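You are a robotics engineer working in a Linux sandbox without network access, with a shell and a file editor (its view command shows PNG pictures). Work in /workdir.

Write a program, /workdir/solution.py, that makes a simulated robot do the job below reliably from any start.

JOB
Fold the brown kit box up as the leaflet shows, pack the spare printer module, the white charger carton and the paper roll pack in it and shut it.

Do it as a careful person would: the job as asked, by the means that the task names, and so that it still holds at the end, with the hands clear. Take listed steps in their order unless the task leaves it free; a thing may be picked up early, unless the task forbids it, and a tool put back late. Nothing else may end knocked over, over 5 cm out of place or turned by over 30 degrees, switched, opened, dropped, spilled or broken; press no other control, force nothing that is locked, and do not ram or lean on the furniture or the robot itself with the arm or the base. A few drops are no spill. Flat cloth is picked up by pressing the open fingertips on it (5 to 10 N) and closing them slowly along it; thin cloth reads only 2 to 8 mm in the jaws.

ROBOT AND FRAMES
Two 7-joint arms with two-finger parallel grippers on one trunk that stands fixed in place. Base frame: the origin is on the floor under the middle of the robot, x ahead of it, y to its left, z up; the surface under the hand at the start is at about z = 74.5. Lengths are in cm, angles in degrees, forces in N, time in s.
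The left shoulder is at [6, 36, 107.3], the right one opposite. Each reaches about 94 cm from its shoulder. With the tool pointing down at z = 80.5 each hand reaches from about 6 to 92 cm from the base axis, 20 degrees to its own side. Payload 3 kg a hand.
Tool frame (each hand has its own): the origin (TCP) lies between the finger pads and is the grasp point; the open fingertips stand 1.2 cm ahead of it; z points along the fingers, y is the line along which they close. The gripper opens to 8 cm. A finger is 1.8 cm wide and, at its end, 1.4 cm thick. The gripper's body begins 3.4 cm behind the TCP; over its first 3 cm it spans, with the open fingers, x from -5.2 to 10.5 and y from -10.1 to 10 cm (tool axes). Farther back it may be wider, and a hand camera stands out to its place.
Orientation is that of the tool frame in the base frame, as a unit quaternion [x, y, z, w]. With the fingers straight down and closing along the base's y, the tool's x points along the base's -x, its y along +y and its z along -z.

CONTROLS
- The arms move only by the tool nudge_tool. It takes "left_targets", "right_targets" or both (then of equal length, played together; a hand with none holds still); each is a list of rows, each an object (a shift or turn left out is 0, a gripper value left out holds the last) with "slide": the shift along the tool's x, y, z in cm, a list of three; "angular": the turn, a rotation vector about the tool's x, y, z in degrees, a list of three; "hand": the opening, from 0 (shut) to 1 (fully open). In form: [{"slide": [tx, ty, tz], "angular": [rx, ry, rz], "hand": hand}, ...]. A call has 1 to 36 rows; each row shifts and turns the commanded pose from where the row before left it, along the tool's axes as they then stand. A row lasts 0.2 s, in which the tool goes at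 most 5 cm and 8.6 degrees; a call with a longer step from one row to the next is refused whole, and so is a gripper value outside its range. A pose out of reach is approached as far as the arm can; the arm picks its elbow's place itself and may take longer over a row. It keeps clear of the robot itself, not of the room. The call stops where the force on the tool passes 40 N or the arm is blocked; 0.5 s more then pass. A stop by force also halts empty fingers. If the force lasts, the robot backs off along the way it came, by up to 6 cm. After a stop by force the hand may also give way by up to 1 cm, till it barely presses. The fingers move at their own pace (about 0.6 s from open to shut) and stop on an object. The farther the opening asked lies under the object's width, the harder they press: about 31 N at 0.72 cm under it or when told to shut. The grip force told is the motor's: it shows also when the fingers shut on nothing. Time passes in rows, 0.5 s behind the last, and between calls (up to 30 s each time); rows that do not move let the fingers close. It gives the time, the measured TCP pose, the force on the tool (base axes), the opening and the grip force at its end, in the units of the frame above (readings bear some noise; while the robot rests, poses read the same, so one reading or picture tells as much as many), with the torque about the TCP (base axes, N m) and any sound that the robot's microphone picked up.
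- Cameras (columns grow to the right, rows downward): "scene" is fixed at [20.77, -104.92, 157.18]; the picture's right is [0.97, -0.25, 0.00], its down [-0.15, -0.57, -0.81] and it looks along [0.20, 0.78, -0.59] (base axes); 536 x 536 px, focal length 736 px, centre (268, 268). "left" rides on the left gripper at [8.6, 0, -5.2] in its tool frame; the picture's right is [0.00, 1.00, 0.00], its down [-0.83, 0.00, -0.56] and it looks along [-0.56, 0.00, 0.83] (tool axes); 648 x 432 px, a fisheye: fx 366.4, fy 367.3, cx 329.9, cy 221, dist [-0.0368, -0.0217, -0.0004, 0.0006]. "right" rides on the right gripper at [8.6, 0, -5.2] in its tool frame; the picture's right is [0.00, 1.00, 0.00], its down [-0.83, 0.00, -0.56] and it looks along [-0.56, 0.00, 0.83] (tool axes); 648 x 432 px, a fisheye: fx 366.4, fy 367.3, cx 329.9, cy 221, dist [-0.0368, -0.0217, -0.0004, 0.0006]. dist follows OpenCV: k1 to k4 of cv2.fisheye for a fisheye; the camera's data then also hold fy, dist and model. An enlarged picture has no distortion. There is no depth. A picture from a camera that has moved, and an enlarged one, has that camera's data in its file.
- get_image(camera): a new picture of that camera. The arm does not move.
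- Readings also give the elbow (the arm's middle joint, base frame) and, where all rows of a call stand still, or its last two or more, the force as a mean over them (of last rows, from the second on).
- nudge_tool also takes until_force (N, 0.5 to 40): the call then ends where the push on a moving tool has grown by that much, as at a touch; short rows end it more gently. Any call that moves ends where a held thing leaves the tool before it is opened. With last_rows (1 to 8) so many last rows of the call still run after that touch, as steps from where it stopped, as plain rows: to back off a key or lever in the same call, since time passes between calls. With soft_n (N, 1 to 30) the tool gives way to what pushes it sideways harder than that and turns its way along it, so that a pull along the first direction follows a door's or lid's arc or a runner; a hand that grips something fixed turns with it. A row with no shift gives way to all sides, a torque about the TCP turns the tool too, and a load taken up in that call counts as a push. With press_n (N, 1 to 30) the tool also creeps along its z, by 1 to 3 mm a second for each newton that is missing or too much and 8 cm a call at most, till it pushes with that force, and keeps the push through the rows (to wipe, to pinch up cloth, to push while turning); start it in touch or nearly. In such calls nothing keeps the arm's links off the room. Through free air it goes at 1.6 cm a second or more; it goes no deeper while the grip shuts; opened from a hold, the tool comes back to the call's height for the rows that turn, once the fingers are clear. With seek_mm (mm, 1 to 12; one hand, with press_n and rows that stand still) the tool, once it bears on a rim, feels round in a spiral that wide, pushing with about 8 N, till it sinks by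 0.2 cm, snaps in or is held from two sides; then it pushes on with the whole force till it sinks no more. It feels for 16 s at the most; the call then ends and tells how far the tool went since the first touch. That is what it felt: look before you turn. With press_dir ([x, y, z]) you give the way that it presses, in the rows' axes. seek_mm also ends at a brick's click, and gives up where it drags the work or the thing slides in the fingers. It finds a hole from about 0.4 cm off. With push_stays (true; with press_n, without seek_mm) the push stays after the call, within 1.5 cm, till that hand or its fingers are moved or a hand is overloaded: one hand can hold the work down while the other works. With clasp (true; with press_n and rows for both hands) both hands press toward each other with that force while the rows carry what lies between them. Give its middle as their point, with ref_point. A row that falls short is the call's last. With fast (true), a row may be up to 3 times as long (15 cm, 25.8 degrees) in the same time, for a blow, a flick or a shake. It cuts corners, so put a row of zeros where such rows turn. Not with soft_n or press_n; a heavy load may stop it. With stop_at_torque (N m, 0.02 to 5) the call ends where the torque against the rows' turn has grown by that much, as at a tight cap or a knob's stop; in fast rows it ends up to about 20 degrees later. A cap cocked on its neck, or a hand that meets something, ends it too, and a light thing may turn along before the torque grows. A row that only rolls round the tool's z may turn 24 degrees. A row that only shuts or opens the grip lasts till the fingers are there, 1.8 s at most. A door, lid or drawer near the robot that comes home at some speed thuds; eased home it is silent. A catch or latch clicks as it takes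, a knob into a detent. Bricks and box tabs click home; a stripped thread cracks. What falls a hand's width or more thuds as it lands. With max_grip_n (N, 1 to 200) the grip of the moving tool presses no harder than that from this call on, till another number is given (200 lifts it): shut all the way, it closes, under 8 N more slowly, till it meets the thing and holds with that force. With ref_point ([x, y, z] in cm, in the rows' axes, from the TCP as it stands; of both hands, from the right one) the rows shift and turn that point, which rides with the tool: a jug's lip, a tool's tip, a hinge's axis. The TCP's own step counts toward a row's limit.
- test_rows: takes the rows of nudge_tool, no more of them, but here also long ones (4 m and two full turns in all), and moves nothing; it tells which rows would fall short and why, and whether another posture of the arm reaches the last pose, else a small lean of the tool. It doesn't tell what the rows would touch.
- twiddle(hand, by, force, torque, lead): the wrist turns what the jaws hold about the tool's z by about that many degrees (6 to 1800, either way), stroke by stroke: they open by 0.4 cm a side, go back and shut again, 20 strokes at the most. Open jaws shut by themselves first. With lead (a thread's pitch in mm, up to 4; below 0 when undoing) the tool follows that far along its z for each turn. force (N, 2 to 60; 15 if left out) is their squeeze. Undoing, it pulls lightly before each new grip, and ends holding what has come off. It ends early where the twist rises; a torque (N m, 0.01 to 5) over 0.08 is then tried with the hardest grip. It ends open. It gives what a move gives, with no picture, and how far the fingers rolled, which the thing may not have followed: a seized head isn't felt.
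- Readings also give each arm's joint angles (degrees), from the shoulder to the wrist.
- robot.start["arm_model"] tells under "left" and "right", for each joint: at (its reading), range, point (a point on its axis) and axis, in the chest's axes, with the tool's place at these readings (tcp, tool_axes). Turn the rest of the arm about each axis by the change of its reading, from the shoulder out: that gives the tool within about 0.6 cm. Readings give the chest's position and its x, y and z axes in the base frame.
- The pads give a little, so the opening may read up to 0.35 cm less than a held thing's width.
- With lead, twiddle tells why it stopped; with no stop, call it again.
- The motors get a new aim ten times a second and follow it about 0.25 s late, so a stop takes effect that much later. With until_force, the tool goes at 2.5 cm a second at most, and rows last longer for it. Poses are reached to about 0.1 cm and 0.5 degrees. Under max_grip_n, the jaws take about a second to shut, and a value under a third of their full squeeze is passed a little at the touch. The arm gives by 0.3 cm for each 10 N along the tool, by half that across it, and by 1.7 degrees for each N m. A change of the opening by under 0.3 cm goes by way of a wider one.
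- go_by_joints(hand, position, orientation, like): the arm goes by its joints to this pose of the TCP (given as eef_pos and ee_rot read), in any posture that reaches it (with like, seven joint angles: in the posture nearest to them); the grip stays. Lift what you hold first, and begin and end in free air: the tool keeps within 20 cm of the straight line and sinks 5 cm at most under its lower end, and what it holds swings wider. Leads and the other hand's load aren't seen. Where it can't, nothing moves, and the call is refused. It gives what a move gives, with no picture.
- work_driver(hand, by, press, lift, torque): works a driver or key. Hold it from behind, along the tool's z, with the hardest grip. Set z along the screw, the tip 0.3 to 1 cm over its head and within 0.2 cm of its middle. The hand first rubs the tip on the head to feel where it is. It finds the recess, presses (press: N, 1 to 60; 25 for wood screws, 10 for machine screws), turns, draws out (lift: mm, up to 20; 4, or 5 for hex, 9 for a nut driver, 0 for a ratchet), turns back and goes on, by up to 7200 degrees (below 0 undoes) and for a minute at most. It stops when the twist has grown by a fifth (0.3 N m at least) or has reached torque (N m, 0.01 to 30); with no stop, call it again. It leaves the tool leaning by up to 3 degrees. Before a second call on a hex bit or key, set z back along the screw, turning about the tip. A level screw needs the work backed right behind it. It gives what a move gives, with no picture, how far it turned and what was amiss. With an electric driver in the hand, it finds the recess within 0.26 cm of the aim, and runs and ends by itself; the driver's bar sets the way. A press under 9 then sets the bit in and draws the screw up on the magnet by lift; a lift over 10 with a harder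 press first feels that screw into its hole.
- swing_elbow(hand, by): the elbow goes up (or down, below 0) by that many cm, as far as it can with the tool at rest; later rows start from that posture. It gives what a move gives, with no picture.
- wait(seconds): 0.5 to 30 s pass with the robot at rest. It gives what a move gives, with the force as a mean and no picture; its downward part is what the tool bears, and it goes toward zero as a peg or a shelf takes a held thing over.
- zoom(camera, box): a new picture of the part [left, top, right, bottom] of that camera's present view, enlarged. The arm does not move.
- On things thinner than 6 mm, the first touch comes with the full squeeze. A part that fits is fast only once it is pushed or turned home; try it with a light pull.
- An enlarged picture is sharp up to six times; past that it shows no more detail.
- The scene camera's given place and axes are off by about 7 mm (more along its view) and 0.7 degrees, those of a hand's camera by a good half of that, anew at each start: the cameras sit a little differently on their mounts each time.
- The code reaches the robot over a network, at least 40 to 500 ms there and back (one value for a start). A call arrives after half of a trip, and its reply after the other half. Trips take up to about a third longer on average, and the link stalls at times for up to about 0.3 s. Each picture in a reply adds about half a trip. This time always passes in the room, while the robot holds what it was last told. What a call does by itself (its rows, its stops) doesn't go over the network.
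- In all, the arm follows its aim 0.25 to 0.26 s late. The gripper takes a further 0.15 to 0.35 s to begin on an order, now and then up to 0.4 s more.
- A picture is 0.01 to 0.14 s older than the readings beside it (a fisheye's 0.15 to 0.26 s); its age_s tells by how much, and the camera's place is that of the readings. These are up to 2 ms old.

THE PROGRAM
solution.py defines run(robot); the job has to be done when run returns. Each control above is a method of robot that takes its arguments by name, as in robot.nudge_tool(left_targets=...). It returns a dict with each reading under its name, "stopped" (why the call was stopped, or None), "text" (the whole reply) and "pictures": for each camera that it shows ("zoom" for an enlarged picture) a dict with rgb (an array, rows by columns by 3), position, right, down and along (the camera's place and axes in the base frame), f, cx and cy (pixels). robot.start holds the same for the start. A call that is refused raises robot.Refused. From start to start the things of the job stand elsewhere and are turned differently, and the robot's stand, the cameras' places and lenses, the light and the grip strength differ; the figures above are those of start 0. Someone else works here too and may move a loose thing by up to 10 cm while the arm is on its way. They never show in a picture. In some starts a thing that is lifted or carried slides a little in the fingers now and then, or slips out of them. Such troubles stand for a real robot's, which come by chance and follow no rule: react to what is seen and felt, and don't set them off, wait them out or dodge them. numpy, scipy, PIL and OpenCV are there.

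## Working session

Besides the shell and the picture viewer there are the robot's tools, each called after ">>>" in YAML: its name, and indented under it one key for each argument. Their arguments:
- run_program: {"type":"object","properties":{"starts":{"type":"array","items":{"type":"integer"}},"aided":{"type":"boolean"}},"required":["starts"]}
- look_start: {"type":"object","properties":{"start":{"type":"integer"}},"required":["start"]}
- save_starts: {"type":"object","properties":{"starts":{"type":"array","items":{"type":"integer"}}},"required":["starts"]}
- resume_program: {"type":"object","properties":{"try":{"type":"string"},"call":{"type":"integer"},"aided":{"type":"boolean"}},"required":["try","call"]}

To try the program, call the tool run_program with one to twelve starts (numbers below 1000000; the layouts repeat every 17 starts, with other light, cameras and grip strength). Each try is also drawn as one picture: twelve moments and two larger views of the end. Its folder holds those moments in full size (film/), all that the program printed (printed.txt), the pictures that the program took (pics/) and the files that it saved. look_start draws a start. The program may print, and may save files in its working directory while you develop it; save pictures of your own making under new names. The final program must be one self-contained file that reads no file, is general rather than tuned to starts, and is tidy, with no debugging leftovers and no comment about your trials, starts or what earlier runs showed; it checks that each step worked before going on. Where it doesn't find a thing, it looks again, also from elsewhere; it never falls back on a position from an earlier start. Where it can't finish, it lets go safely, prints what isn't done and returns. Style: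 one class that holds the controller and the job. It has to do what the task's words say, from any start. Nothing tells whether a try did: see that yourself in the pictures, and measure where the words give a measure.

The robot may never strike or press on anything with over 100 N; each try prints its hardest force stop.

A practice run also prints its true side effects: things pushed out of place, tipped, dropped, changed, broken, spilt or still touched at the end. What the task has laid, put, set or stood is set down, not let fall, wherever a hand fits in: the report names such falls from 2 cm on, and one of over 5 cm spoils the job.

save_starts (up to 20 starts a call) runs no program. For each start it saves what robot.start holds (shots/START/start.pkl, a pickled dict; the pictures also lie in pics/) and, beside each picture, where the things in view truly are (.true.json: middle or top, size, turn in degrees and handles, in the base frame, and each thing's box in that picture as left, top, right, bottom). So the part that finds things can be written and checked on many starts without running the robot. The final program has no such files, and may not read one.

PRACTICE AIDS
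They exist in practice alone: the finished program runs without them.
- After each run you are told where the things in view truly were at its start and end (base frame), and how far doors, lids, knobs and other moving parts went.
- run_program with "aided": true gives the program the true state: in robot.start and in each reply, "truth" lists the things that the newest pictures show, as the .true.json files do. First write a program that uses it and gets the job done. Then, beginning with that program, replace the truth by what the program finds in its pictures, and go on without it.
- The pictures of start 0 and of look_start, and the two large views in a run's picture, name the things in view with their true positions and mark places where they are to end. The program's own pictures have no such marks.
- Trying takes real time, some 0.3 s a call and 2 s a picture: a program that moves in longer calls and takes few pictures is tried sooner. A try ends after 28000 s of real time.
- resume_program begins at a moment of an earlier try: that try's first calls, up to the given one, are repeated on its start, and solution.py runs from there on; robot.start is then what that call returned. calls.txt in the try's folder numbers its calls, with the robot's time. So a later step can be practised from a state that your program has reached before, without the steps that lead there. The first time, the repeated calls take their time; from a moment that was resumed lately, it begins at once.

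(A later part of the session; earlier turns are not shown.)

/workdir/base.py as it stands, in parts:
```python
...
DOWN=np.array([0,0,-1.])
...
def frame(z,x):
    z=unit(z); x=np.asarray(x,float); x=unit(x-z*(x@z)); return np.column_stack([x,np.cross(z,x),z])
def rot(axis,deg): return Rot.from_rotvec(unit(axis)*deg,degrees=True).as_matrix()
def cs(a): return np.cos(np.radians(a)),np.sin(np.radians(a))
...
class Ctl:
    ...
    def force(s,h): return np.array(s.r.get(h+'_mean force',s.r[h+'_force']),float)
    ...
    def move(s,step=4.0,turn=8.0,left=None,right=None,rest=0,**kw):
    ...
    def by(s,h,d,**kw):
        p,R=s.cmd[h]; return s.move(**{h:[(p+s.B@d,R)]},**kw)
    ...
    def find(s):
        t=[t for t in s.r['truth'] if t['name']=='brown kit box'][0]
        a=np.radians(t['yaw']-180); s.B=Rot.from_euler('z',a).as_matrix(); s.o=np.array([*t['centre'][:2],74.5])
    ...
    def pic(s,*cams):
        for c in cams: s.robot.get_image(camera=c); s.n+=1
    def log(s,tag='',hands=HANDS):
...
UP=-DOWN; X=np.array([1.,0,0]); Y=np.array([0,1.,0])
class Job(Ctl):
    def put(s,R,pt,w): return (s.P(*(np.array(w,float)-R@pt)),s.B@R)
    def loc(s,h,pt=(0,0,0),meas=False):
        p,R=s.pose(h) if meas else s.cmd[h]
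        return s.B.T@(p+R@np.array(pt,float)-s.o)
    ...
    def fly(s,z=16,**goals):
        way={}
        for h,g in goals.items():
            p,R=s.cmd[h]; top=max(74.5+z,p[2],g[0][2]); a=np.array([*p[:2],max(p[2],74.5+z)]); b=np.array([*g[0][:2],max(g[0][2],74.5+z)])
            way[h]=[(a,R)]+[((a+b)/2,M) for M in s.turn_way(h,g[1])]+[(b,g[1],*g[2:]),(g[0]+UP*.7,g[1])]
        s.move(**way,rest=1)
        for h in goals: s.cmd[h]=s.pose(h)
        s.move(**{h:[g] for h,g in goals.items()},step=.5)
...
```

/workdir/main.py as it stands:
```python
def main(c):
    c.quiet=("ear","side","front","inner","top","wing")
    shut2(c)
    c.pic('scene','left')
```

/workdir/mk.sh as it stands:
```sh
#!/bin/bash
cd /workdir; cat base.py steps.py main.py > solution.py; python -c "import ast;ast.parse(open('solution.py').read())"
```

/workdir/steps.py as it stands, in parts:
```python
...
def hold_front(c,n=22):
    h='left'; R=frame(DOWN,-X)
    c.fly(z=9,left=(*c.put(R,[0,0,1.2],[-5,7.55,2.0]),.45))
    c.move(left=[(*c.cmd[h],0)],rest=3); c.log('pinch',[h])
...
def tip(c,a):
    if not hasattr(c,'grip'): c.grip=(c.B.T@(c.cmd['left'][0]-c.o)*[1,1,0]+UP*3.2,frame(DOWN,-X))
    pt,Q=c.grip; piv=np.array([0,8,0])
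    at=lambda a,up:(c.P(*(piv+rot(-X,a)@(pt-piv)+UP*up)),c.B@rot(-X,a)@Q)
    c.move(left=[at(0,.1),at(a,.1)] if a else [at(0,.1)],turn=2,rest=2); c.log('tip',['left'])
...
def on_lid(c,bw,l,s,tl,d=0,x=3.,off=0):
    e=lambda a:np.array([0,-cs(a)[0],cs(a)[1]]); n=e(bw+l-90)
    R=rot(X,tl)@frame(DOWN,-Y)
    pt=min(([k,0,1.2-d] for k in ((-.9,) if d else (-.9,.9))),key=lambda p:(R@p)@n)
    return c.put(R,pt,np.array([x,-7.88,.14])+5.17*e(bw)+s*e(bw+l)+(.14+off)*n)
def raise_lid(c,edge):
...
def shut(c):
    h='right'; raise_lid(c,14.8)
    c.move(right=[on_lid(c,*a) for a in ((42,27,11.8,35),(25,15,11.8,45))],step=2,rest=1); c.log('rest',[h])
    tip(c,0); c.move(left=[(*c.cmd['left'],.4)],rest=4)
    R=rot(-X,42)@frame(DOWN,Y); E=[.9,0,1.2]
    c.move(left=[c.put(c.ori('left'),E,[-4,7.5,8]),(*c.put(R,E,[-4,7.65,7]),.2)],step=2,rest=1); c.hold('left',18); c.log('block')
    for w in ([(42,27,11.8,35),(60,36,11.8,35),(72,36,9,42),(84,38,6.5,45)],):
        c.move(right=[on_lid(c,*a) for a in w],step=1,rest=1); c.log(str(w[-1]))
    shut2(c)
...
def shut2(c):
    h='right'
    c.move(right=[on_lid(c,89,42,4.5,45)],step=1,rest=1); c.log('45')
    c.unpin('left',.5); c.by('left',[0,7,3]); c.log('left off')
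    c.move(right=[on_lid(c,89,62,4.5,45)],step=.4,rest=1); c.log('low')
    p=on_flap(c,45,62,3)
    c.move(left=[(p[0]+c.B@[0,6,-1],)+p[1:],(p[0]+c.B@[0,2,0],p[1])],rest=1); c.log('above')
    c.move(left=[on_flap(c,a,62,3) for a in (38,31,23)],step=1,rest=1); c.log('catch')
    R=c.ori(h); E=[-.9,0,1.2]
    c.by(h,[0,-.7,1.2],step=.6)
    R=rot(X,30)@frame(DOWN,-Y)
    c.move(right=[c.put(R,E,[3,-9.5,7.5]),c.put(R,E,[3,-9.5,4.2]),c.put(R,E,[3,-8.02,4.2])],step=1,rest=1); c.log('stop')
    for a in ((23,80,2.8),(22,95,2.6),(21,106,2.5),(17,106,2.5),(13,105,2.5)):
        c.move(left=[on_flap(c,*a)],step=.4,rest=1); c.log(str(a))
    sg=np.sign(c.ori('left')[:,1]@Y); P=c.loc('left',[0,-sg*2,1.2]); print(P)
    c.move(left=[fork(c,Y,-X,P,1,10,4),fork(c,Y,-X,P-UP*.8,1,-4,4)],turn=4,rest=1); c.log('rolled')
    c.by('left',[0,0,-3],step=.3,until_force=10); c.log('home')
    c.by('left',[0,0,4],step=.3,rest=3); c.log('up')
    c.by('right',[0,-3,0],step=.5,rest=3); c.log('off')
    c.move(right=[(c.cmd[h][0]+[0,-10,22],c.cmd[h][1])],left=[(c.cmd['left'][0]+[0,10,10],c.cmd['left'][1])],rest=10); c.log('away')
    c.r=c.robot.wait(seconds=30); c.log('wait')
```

```bash
cd /workdir && python3 - <<'E'
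s=open('steps.py').read()
s=s.replace('''    pt=min(([k,0,1.2-d] for k in ((-.9,) if d else (-.9,.9))),key=lambda p:(R@p)@n)
    return c.put(R,pt,np.array([x,-7.88,.14])+5.17*e(bw)+s*e(bw+l)+(.14+off)*n)''','''    pt=[-.9,0,1.2-d] if d else [0,0,1.2]
    if not d: off+=.9*abs(R[:,0]@n)
    return c.put(R,pt,np.array([x,-7.88,.14])+5.17*e(bw)+s*e(bw+l)+(.14+off)*n)''')
s+='''def pack(c,name,place,shift,depth,turn=0):
    h='left'; t=[t for t in c.robot.start['truth']+c.r['truth']+c.seen if t['name']==name][0]
    a=t['yaw']+turn; a=(a-90)%180+90; R=frame(DOWN,[*cs(a),0]); H=t['size'][2]; w=t['size'][0 if turn else 1]
    p=np.array([*t['centre'][:2],74.5+H-depth+1.2])-R[:,0]*shift
    c.fly(z=12,left=(p,R,1.)); c.move(left=[(p,R,0)],rest=5,max_grip_n=20); print(name,c.r['left_opening'],w,c.force(h).round(2))
    f0=c.force(h); c.by(h,[0,0,8],rest=8); print('  weight',(c.force(h)-f0).round(2),c.force(h).round(2),c.r['left_opening'])
    c.fly(z=11,left=c.put(frame(DOWN,-X),[0,0,1.2],[place[0]+shift,place[1],H-depth+.28+.4]))
    c.by(h,[0,0,-.9],step=.15,until_force=3); c.log('set',[h])
    c.move(left=[(*c.cmd[h],(w+.5)/8)],rest=4); c.by(h,[0,0,7],step=1.5); c.log('free',[h])
    for t in c.r['truth']:
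        if t['name']==name: print('  at',(c.B.T@(t['centre']-c.o)).round(2),t['yaw'],t['tilt'])
'''
open('steps.py','w').write(s)
open('main.py','w').write('''def main(c):
    c.quiet=("ear","side","front","inner","top","wing")
    c.seen=[dict(name='spare printer module',centre=[67,12.7,76.1],size=[7.1,5.6,3.2],yaw=109),dict(name='white charger carton',centre=[32.3,21.2,75.9],size=[7,4.5,2.8],yaw=-143),dict(name='paper roll pack',centre=[46.4,25.8,76],size=[5.7,6,3],yaw=125)]
    c.grip=(c.loc('left')*[1,1,0]+UP*3.05,frame(DOWN,-X))
    tip(c,0); c.move(left=[(*c.cmd['left'],.4)],rest=4); c.by('left',[0,0,8])
    c.move(right=[(c.cmd['right'][0]+[0,-12,5],c.cmd['right'][1])]); c.find(); c.log('start')
    pack(c,'spare printer module',(-4.7,1.25),0,1.5)
    pack(c,'white charger carton',(0,-4.3),.6,1.3)
    pack(c,'paper roll pack',(5.1,1.3),0,1.9,90)
    c.pic('left')
''')
E
./mk.sh
```

```text
(no output)
```

>>> resume_program:
  try: "052_start0"
  call: 193
  aided: true

```text
start 0: the program ran to its end; ended at 524 s after 32 calls; force stops 0; side effects: none; picture: runs/054_start0/film.png
truly, at the start (base frame, cm): brown kit box middle [42.0, -9.6, 74.6], turned 175.0 degrees; spare printer module middle [67.0, 12.7, 76.1], turned 109.0 degrees; brown kit box inside top [42.0, -9.8, 74.8], turned 175.0 degrees; white charger carton middle [32.3, 21.2, 75.9], turned -143.0 degrees; paper roll pack middle [46.4, 25.8, 76.0], turned 125.0 degrees; leaflet middle [75.0, -16.0, 87.8], turned -83.0 degrees; brown kit box left back ear middle [53.3, -21.1, 74.6], turned to 0.0 degrees (shut 90.0, open 0.0); brown kit box left side middle [54.2, -10.7, 74.6], turned to 0.0 degrees (shut 90.0, open 0.0); brown kit box left lid wing middle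 [51.4, -31.3, 74.6], turned to 0.0 degrees (shut 90.0, open 0.0); brown kit box back wall middle [41.1, -20.1, 74.6], turned to -0.0 degrees (shut 90.0, open 0.0); brown kit box left front ear middle [55.1, -0.2, 74.6], turned to -0.0 degrees (shut 90.0, open 0.0); marker pen middle [81.8, 22.0, 75.4], turned 160.0 degrees; brown kit box lid middle [40.3, -30.0, 74.6], turned to 0.0 degrees (shut 90.0, open 0.0); brown kit box front wall middle [43.0, 0.8, 74.6], turned to -0.0 degrees (shut 90.0, open 0.0); brown kit box lid flap middle [39.4, -39.4, 74.6], turned to 0.0 degrees (shut 90.0, open 0.0); brown kit box wall top middle [43.2, 3.7, 74.6], turned to -0.0 degrees (shut 90.0, open 0.0)
truly, at the end (base frame, cm): brown kit box middle [50.3, -1.2, 74.6], turned 177.0 degrees; spare printer module middle [45.8, 0.2, 76.4], turned 177.0 degrees; brown kit box inside top [50.2, -1.3, 74.8], turned 177.0 degrees; white charger carton middle [50.2, -5.4, 76.2], turned 178.0 degrees; paper roll pack middle [55.5, -0.1, 76.3], turned 87.0 degrees; brown kit box left side middle [59.9, -1.6, 77.2], turned to 89.9 degrees (shut 90.0, open 0.0); brown kit box wall top middle [50.6, 6.4, 79.8], turned to 83.3 degrees (shut 90.0, open 0.0); brown kit box inner wall middle [50.6, 6.1, 77.3], turned to 95.9 degrees (shut 90.0, open 0.0); brown kit box front wall middle [50.6, 6.8, 77.2], turned to 89.5 degrees (shut 90.0, open 0.0); brown kit box left back ear middle [56.7, -9.2, 77.2], turned to 85.9 degrees (shut 90.0, open 0.0); brown kit box right front ear middle [43.9, 6.7, 77.2], turned to 89.6 degrees (shut 90.0, open 0.0); brown kit box back wall middle [49.8, -11.6, 74.7], turned to 0.5 degrees (shut 90.0, open 0.0); brown kit box right back ear middle [43.1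, -8.5, 77.2], turned to 87.8 degrees (shut 90.0, open 0.0); brown kit box right side middle [40.6, -0.7, 77.2], turned to 90.4 degrees (shut 90.0, open 0.0); brown kit box lid flap middle [49.0, -29.6, 78.4], turned to 61.8 degrees (shut 90.0, open 0.0); brown kit box right lid wing middle [40.2, -21.2, 77.5], turned to 91.9 degrees (shut 90.0, open 0.0)
truly, parts that move: brown kit box left back ear turns from 90 (shut) to 0 (open) degrees: 0 at the start, 0 to 85.9 on the way, 85.9 at the end; brown kit box left side turns from 90 (shut) to 0 (open) degrees: 0 at the start, 0 to 90 on the way, 89.9 at the end; brown kit box left lid wing turns from 90 (shut) to 0 (open) degrees: 0 at the start, 0 to 92.3 on the way, 92.1 at the end; brown kit box back wall turns from 90 (shut) to 0 (open) degrees: -0 at the start, -4.5 to 0.8 on the way, 0.5 at the end; brown kit box left front ear turns from 90 (shut) to 0 (open) degrees: -0 at the start, -0 to 89.8 on the way, 89.6 at the end; brown kit box lid turns from 90 (shut) to 0 (open) degrees: 0 at the start, 0 to 7.8 on the way, 6.1 at the end; brown kit box front wall turns from 90 (shut) to 0 (open) degrees: -0 at the start, -0 to 90.2 on the way, 89.5 at the end; brown kit box lid flap turns from 90 (shut) to 0 (open) degrees: 0 at the start, 0 to 62.1 on the way, 61.8 at the end
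#1 458 tip l[-5.18  7.63  3.06] F[ 0.4 -0.2  0.5] box[-0.1  0.1  0.2] 177 t0 l=6 lf=62 
#4 463 start l[-5.08  7.55 10.7 ] F[-0.   0.1 -0.3] r[ -6.84 -34.19  18.34] F[-0.2  0.1 -0.7] box[0.  0.  0.1] 177 t0 lf=62 
spare printer module 5.56 5.6 [-0.01  0.08  0.17]
  weight [-0.08  0.   -0.5 ] [-0.09  0.08 -0.33] 5.56
#11 479 set l[-4.53  1.18  3.13] F[-1.2  0.2 -0.2] box[0.  0.  0.1] 177 t0 lf=62 stop
#13 483 free l[-4.67  1.18 10.14] F[-0.1 -0.1  0.1] box[0.  0.  0.1] 177 t0 lf=62 
white charger carton 4.45 4.5 [-0.17  0.01  0.  ]
  weight [ 0.16  0.03 -0.69] [-0.01  0.04 -0.69] 4.45
#20 500 set l[ 0.59 -4.17  3.05] F[ 0.6  0.7 -0.9] box[0.  0.  0.1] 177 t0 l=6 lf=62 stop
#22 504 free l[ 0.36 -4.12  9.9 ] F[-0.3 -0.   0.3] box[0.  0.  0.1] 177 t0 l=6 lf=62 
  at [ 0.22 -4.19  1.7 ] 177.0 0
paper roll pack 5.69 5.7 [ 0.11 -0.06  0.16]
  weight [-0.44  0.01 -0.75] [-0.33 -0.05 -0.59] 5.69
#29 520 set l[5.26 1.38 2.66] F[0.8 0.  0.5] box[0.  0.  0.1] 177 t0 lf=62 stop
#31 524 free l[5.41 1.25 9.66] F[-0.5  0.3 -0.5] box[0.1 0.2 0.1] 177 t0 lf=62 
  at [5.22 1.58 1.8 ] 87.0 0
```

```bash
cd /workdir
cat > main.py <<'E'
def main(c):
    c.quiet=("ear","side","front","inner","top","wing")
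    hold_front(c); c.grip=(np.array([-5,7.55,3.1]),frame(DOWN,-X))
    shut(c)
    c.pic('scene','left')
E
python3 - <<'E'
s=open('/workdir/steps.py').read()
s=s.replace("(72,36,9,42),(84,38,6.5,45)]","(72,36,9,42),(80,38,6.5,45)]").replace("on_lid(c,89,42,4.5,45)","on_lid(c,84,48,5,45)").replace("on_lid(c,89,62,4.5,45)","on_lid(c,84,57,5,45),on_lid(c,86,65,5,45)")
open('/workdir/steps.py','w').write(s)
E
./mk.sh; tail -3 runs/054_start0/calls.txt
```

```text
223 522.3 s nudge_tool
224 524.0 s nudge_tool
225 524.1 s get_image
```

>>> resume_program:
  try: "054_start0"
  call: 224
  aided: true

```text
start 0: the program ran to its end; ended at 641 s after 40 calls; force stops 0; side effects: none; picture: runs/055_start0/film.png
truly, at the start (base frame, cm): brown kit box middle [42.0, -9.6, 74.6], turned 175.0 degrees; spare printer module middle [67.0, 12.7, 76.1], turned 109.0 degrees; brown kit box inside top [42.0, -9.8, 74.8], turned 175.0 degrees; white charger carton middle [32.3, 21.2, 75.9], turned -143.0 degrees; paper roll pack middle [46.4, 25.8, 76.0], turned 125.0 degrees; leaflet middle [75.0, -16.0, 87.8], turned -83.0 degrees; brown kit box left back ear middle [53.3, -21.1, 74.6], turned to 0.0 degrees (shut 90.0, open 0.0); brown kit box left side middle [54.2, -10.7, 74.6], turned to 0.0 degrees (shut 90.0, open 0.0); brown kit box left lid wing middle [51.4, -31.3, 74.6], turned to 0.0 degrees (shut 90.0, open 0.0); brown kit box back wall middle [41.1, -20.1, 74.6], turned to -0.0 degrees (shut 90.0, open 0.0); brown kit box left front ear middle [55.1, -0.2, 74.6], turned to -0.0 degrees (shut 90.0, open 0.0); marker pen middle [81.8, 22.0, 75.4], turned 160.0 degrees; brown kit box lid middle [40.3, -30.0, 74.6], turned to 0.0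 degrees (shut 90.0, open 0.0); brown kit box front wall middle [43.0, 0.8, 74.6], turned to -0.0 degrees (shut 90.0, open 0.0); brown kit box lid flap middle [39.4, -39.4, 74.6], turned to 0.0 degrees (shut 90.0, open 0.0); brown kit box wall top middle [43.2, 3.7, 74.6], turned to -0.0 degrees (shut 90.0, open 0.0)
truly, at the end (base frame, cm): brown kit box middle [50.3, -0.8, 74.6], turned 178.0 degrees; brown kit box inside top [50.3, -1.0, 74.8], turned 178.0 degrees; brown kit box wall top middle [50.6, 6.8, 79.8], turned to 87.8 degrees (shut 90.0, open 0.0); brown kit box front wall middle [50.7, 7.1, 77.2], turned to 89.4 degrees (shut 90.0, open 0.0); brown kit box inner wall middle [50.6, 6.4, 77.3], turned to 91.4 degrees (shut 90.0, open 0.0); brown kit box lid flap middle [50.6, 6.0, 77.0], turned to 85.1 degrees (shut 90.0, open 0.0); brown kit box lid middle [50.3, -1.5, 79.4], turned to 94.6 degrees (shut 90.0, open 0.0); brown kit box right lid wing middle [41.2, -0.9, 77.5], turned to 91.9 degrees (shut 90.0, open 0.0); brown kit box right side middle [40.7, -0.4, 77.2], turned to 90.4 degrees (shut 90.0, open 0.0); brown kit box left side middle [60.0, -1.2, 77.2], turned to 89.9 degrees (shut 90.0, open 0.0); brown kit box back wall middle [50.0, -8.8, 77.2], turned to 87.7 degrees (shut 90.0, open 0.0); brown kit box right back ear middle [43.2, -8.1, 77.2], turned to 89.5 degrees (shut 90.0, open 0.0); leaflet middle [75.0, -16.0, 87.8], turned -83.0 degrees; marker pen middle [81.8, 22.0, 75.4], turned 160.0 degrees
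truly, parts that move: brown kit box left back ear turns from 90 (shut) to 0 (open) degrees: 0 at the start, 0 to 90.1 on the way, 89.5 at the end; brown kit box left side turns from 90 (shut) to 0 (open) degrees: 0 at the start, 0 to 89.9 on the way, 89.9 at the end; brown kit box left lid wing turns from 90 (shut) to 0 (open) degrees: 0 at the start, 0 to 92.1 on the way, 92.1 at the end; brown kit box back wall turns from 90 (shut) to 0 (open) degrees: -0 at the start, -0.1 to 90.5 on the way, 87.7 at the end; brown kit box left front ear turns from 90 (shut) to 0 (open) degrees: -0 at the start, -0 to -0 on the way, -0 at the end; brown kit box lid turns from 90 (shut) to 0 (open) degrees: 0 at the start, 0 to 94.6 on the way, 94.6 at the end; brown kit box front wall turns from 90 (shut) to 0 (open) degrees: -0 at the start, -0 to 90.5 on the way, 89.4 at the end; brown kit box lid flap turns from 90 (shut) to 0 (open) degrees: 0 at the start, 0 to 109.7 on the way, 85.1 at the end
.9 ] F[-0.2 -1.8 16.5] r[ 3.1  -6.65 11.91] F[-0.4 -2.2  1.6] box[ 0.  -0.1  0.1] 177 t0 bw=82 l=38 lf=62 
#19 570 45 l[-3.84  7.58  6.9 ] F[-0.4 -1.1 19.2] r[ 3.03 -5.78  9.94] F[ 0.  -0.1  2.9] box[ 0.  -0.1  0.1] 177 t0 bw=90 l=40 lf=62 
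#22 574 left off l[-3.83 14.31 10.83] F[0.4 0.5 0.3] r[ 3.03 -5.79  9.9 ] F[ 0.6 -0.8  2.1] box[ 0.  -0.1  0.1] 177 t0 bw=90 l=40 lf=62 
#23 576 low l[-3.84 14.27 10.82] F[0.4 0.  0.6] r[ 3.08 -4.64  8.95] F[-0.9 -3.2  2.7] box[-0.   0.3  0.1] 177 t0 bw=90 l=57 lf=62 
#24 579 above l[-1.92  6.12 16.99] F[ 0.1 -0.4  0.6] r[ 3.09 -4.62  8.99] F[ 0.2 -2.2  2.2] box[-0.   0.4  0.1] 177 t0 bw=90 l=56 lf=62 
#25 582 catch l[-1.83  6.95 11.4 ] F[-0.5  0.8  0.4] r[ 3.08 -4.58  8.93] F[ 0.  -0.3 -0.4] box[0.1 0.3 0.1] 177 t0 bw=90 l=66 lf=67 
#27 586 stop l[-1.83  6.97 11.41] F[0.3 0.4 0.8] r[ 3.12 -9.12  4.76] F[ 0.3 -1.2  0.8] box[-0.   0.3  0.1] 177 t0 bw=90 l=64 lf=70 
#28 588 (23, 80, 2.8) l[-1.96  6.27 10.92] F[0.9 0.8 0.7] r[ 3.11 -9.12  4.76] F[ 0.4 -2.2  0.3] box[-0.   0.3  0.1] 177 t0 bw=90 l=65 lf=84 
#29 590 (22, 95, 2.6) l[-1.95  5.47 10.5 ] F[0.1 2.3 1.7] r[ 3.11 -9.14  4.76] F[-0.1 -2.7 -0.5] box[-0.   0.3  0.1] 177 t0 bw=90 l=66 lf=101 
#30 591 (21, 106, 2.5) l[-1.92  5.06 10.21] F[-0.5  1.8  1. ] r[ 3.11 -9.15  4.77] F[ 0.8 -2.6 -0.9] box[-0.   0.3  0.1] 177 t0 bw=90 l=66 lf=109 
#31 592 (17, 106, 2.5) l[-1.9   5.27  9.17] F[-0.1  1.   2. ] r[ 3.11 -9.12  4.77] F[ 0.5 -2.1  1. ] box[-0.   0.3  0.1] 177 t0 bw=90 l=71 lf=110 
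#32 594 (13, 105, 2.5) l[-1.92  5.42  8.17] F[-0.2  3.5  2. ] r[ 3.11 -9.18  4.77] F[-0.1 -3.9 -0.3] box[-0.   0.3  0.1] 177 t0 bw=89 l=78 lf=107 
[-2.          3.02931684  7.95187461]
#33 597 rolled l[-1.95  4.96  8.52] F[-2.   1.7  1.6] r[ 3.13 -9.18  4.78] F[ 0.2 -2.7  1. ] box[-0.   0.4  0.1] 177 t0 bw=88 l=83 lf=94 
#34 599 home l[-1.95  4.88  6.45] F[-0.   0.3  2.8] r[ 3.12 -9.08  4.78] F[ 0.1 -1.7  0.3] box[-0.   0.4  0.1] 178 t0 bw=89 l=94 lf=86 stop
#35 603 up l[-1.88  5.03 10.58] F[ 0.4 -0.4  0. ] r[ 3.13 -9.09  4.78] F[-0.1 -0.4  0.1] box[-0.   0.4  0.1] 178 t0 bw=89 l=94 lf=86 
#36 606 off l[-1.88  5.03 10.58] F[-0.2 -0.2 -0.1] r[  3.01 -12.11   4.76] F[ 0.4 -0.2 -0.2] box[-0.   0.4  0.1] 178 t0 bw=88 l=95 lf=85 
#37 610 away l[-2.49 14.88 20.68] F[0.  0.1 0.1] r[  3.18 -22.1   26.6 ] F[-0.1 -0.1  0.1] box[-0.   0.4  0.1] 178 t0 bw=88 l=95 lf=85 
#37 640 wait l[-2.49 14.88 20.69] F[-0. -0. -0.] r[  3.18 -22.1   26.6 ] F[ 0.  -0.   0.1] box[-0.   0.4  0.1] 178 t0 bw=88 l=95 lf=85
```

```bash
cd /workdir
cp steps.py steps_ok_055.py; ls runs/055_start0/pics | tail -4; python3 -c "
import cv2,glob
f=sorted(glob.glob('runs/055_start0/pics/*.png'))[-2:]
a=[cv2.imread(x) for x in f]; a=[cv2.resize(x,(int(x.shape[1]*536/x.shape[0]),536)) for x in a]
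cv2.imwrite('pics/v.png',cv2.hconcat(a))"
```

```text
325_scene.json
325_scene.png
326_left.json
326_left.png
```

View /workdir/pics/v.png

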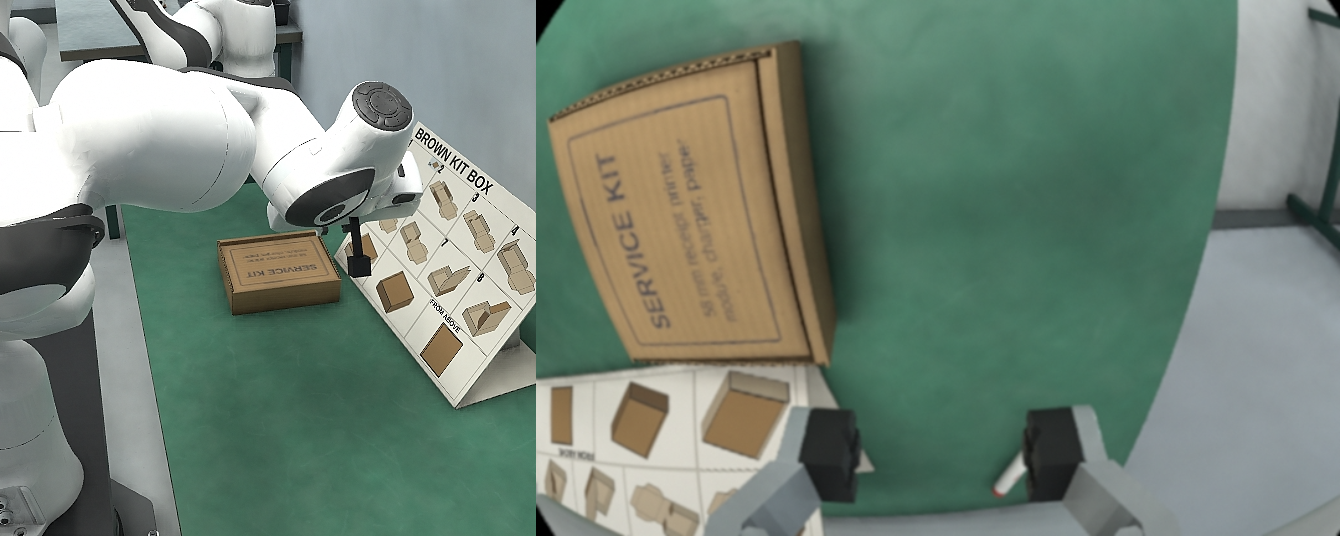

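View /workdir/pics/maps.png

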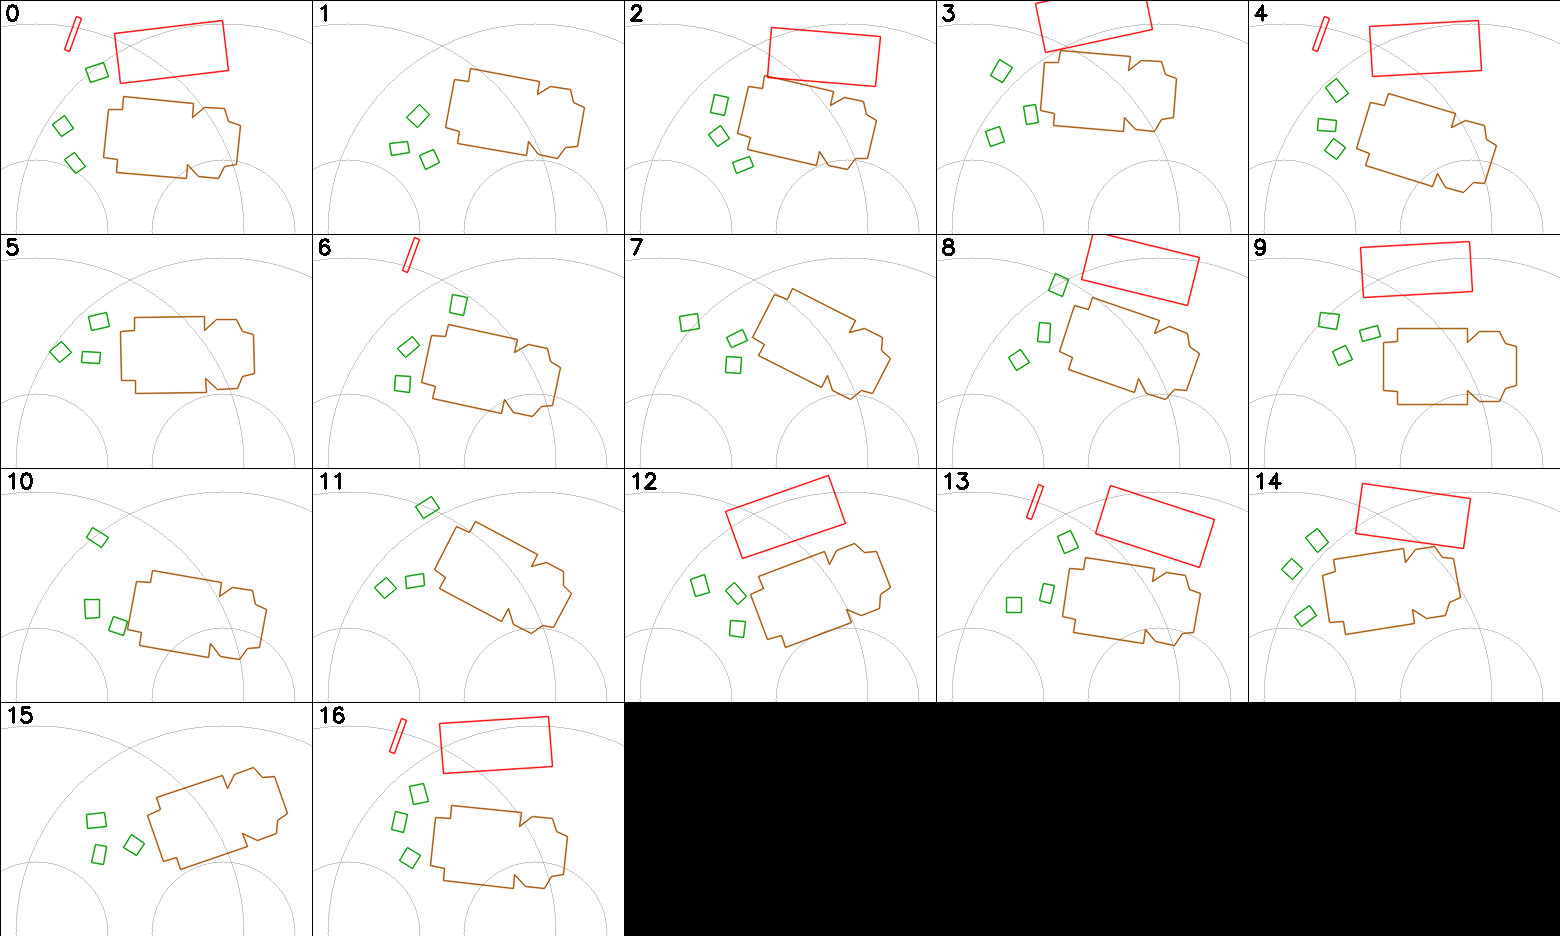

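```bash
cd /workdir && cat ortho.py && python3 - <<'E'
import json,glob,pickle,numpy as np
for n in range(17):
    T={}
    for f in glob.glob(f'shots/{n}/pics/*.true.json'):
        for t in json.load(open(f))['things']: T[t['name']]=t
    s=pickle.load(open(f'shots/{n}/start.pkl','rb'))
    b=T['brown kit box']
    print(n,b['size'],b['foot_top_z'],[ (k,v['centre'][:2]) for k,v in T.items() if not any(w in k for w in('kit box','module','carton','roll pack','leaflet'))],s['left_eef_pos'],s['right_eef_pos'],[T[k]['size'] for k in T if 'module' in k])
print({k:(v if k!='rgb' else v.shape) for k,v in s['pictures']['left'].items()})
E
cat > main.py <<'E'
def aim(at,dist,az,lean):
    x=np.array([*cs(az),0]); R=rot(np.cross(UP,x),-lean)@frame(DOWN,x)
    cam=np.array(at)-dist*R@np.array([-.562,0,.8272])
    return cam-R@[8.6,0,-5.2],R
def main(c):
    c.move(left=[aim((52,14,74.5),52,180,15)],right=[aim((52,-28,74.5),52,180,15)],rest=2); c.log()
    c.pic('left','right')
E
python3 -c "
exec(open('/workdir/base.py').read()); exec(open('/workdir/main.py').read())
for l in (15,-15):
  p,R=aim((52,14,74.5),52,180,l); print(p,R@np.array([-.562,0,.8272]))"
```

```text
import numpy as np, cv2, json, glob, sys
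def project(c,P):
    d=P-np.array(c['position']); x=d@np.array(c['right']); y=d@np.array(c['down']); z=d@np.array(c['along'])
    if c.get('model')=='fisheye':
        r=np.hypot(x,y); t=np.arctan2(r,z); k=c['dist']; td=t*(1+k[0]*t**2+k[1]*t**4+k[2]*t**6+k[3]*t**8)
        s=td/np.maximum(r,1e-9); return c['cx']+c['f']*x*s, c['cy']+c['fy']*y*s
    return c['cx']+c['f']*x/z, c['cy']+c['f']*y/z
def ortho(f,o,yaw,xr,yr,s,z=74.8):
    c=json.load(open(f[:-4]+'.json')); im=cv2.imread(f)
    X,Y=np.meshgrid(np.arange(xr[0],xr[1],1/s),np.arange(yr[1],yr[0],-1/s))
    a=np.radians(yaw); P=np.stack([o[0]+X*np.cos(a)-Y*np.sin(a),o[1]+X*np.sin(a)+Y*np.cos(a),X*0+z],-1)
    u,v=project(c,P)
    return cv2.remap(im,(u-.5).astype('f4'),(v-.5).astype('f4'),cv2.INTER_CUBIC)
def grid(im,xr,yr,s):
    for x in range(int(np.ceil(xr[0])),int(xr[1])+1):
        u=int(round((x-xr[0])*s)); cv2.line(im,(u,0),(u,8),(255,255,255),1); cv2.putText(im,str(x),(u-8,22),0,.4,(255,255,255),1)
        for y in range(int(np.ceil(yr[0])),int(yr[1])+1):
            v=int(round((yr[1]-y)*s)); cv2.circle(im,(u,v),1,(255,0,0),-1)
    for y in range(int(np.ceil(yr[0])),int(yr[1])+1):
        v=int(round((yr[1]-y)*s)); cv2.putText(im,str(y),(2,v+4),0,.4,(255,255,255),1)
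    return im
0 [19.3, 15.8, 0.3] [74.5, 74.8] [('marker pen', [81.8, 22.0])] [58.02, 37.59, 103.16] [60.99, -20.79, 107.26] [[7.1, 5.6, 3.2]]
1 [19.3, 15.8, 0.3] [74.5, 74.8] [] [64.79, 20.83, 107.85] [52.0, -24.23, 102.27] [[7.1, 5.6, 3.2]]
2 [19.3, 15.8, 0.3] [74.5, 74.8] [] [57.34, 22.78, 104.06] [50.45, -24.13, 103.7] [[7.1, 5.6, 3.2]]
3 [19.3, 15.8, 0.3] [74.5, 74.8] [] [53.98, 40.26, 104.17] [63.87, -13.58, 103.53] [[7.1, 5.6, 3.2]]
4 [19.3, 15.8, 0.3] [74.5, 74.8] [('marker pen', [81.8, 22.0])] [57.54, 31.0, 105.4] [63.31, -21.66, 100.74] [[7.1, 5.6, 3.2]]
5 [19.3, 15.8, 0.3] [74.5, 74.8] [] [54.51, 19.74, 104.97] [46.9, -22.85, 99.74] [[7.1, 5.6, 3.2]]
6 [19.3, 15.8, 0.3] [74.5, 74.8] [('marker pen', [86.8, 12.0])] [63.18, 26.34, 100.65] [47.4, -27.02, 107.7] [[7.1, 5.6, 3.2]]
7 [19.3, 15.8, 0.3] [74.5, 74.8] [] [63.78, 18.88, 106.85] [47.29, -20.49, 103.94] [[7.1, 5.6, 3.2]]
8 [19.3, 15.8, 0.3] [74.5, 74.8] [] [62.56, 18.45, 104.37] [60.0, -22.4, 105.43] [[7.1, 5.6, 3.2]]
9 [19.3, 15.8, 0.3] [74.5, 74.8] [] [56.25, 21.66, 101.25] [55.41, -26.62, 104.9] [[7.1, 5.6, 3.2]]
10 [19.3, 15.8, 0.3] [74.5, 74.8] [] [62.71, 14.61, 107.08] [46.02, -28.31, 98.25] [[7.1, 5.6, 3.2]]
11 [19.3, 15.8, 0.3] [74.5, 74.8] [] [48.6, 25.38, 102.68] [55.61, -20.25, 104.65] [[7.1, 5.6, 3.2]]
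12 [19.3, 15.8, 0.3] [74.5, 74.8] [] [49.21, 19.73, 100.12] [56.37, -27.05, 103.44] [[7.1, 5.6, 3.2]]
13 [19.3, 15.8, 0.3] [74.5, 74.8] [('marker pen', [81.8, 12.0])] [63.24, 22.63, 106.31] [61.43, -33.52, 98.02] [[7.1, 5.6, 3.2]]
14 [19.3, 15.8, 0.3] [74.5, 74.8] [] [45.21, 32.4, 104.99] [52.84, -11.26, 103.7] [[7.1, 5.6, 3.2]]
15 [19.3, 15.8, 0.3] [74.5, 74.8] [] [48.04, 6.62, 99.51] [56.09, -39.48, 107.29] [[7.1, 5.6, 3.2]]
16 [19.3, 15.8, 0.3] [74.5, 74.8] [('marker pen', [81.8, 17.0])] [57.64, 24.96, 99.3] [61.08, -22.17, 99.42] [[7.1, 5.6, 3.2]]
{'position': array([ 49.05,  24.9 , 104.64]), 'right': array([-4.e-04,  1.e+00,  1.e-03]), 'down': array([ 8.272e-01, -2.000e-04,  5.621e-01]), 'along': array([ 0.5621,  0.001 , -0.8272]), 'f': 366.4, 'cx': 329.9, 'cy': 221.0, 'fy': 367.3, 'dist': array([-0.0368, -0.0217, -0.0004,  0.0006]), 'model': 'fisheye', 'age_s': 0.189, 'rgb': (432, 648, 3)}
[ 41.86583266  14.         116.36378955] [ 0.3287552  -0.         -0.94447015]
[ 22.29165886  14.         105.68802158] [ 0.75694543 -0.         -0.65355754]
```

```bash
cd /workdir && cat >> main.py <<'E'
    T={t['name']:t for t in c.robot.get_image(camera='left')['truth']}
    for k in ('spare printer module','white charger carton','paper roll pack'):
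        if k not in T: print('missing',k); continue
        try: c.move(left=[aim(T[k]['centre'],26,180,15)],rest=2); c.pic('left')
        except Halt: print('halt',k)
E
sed -i "s/c.pic('left','right')/c.pic('right')/" main.py; ./mk.sh
```

```text
(no output)
```

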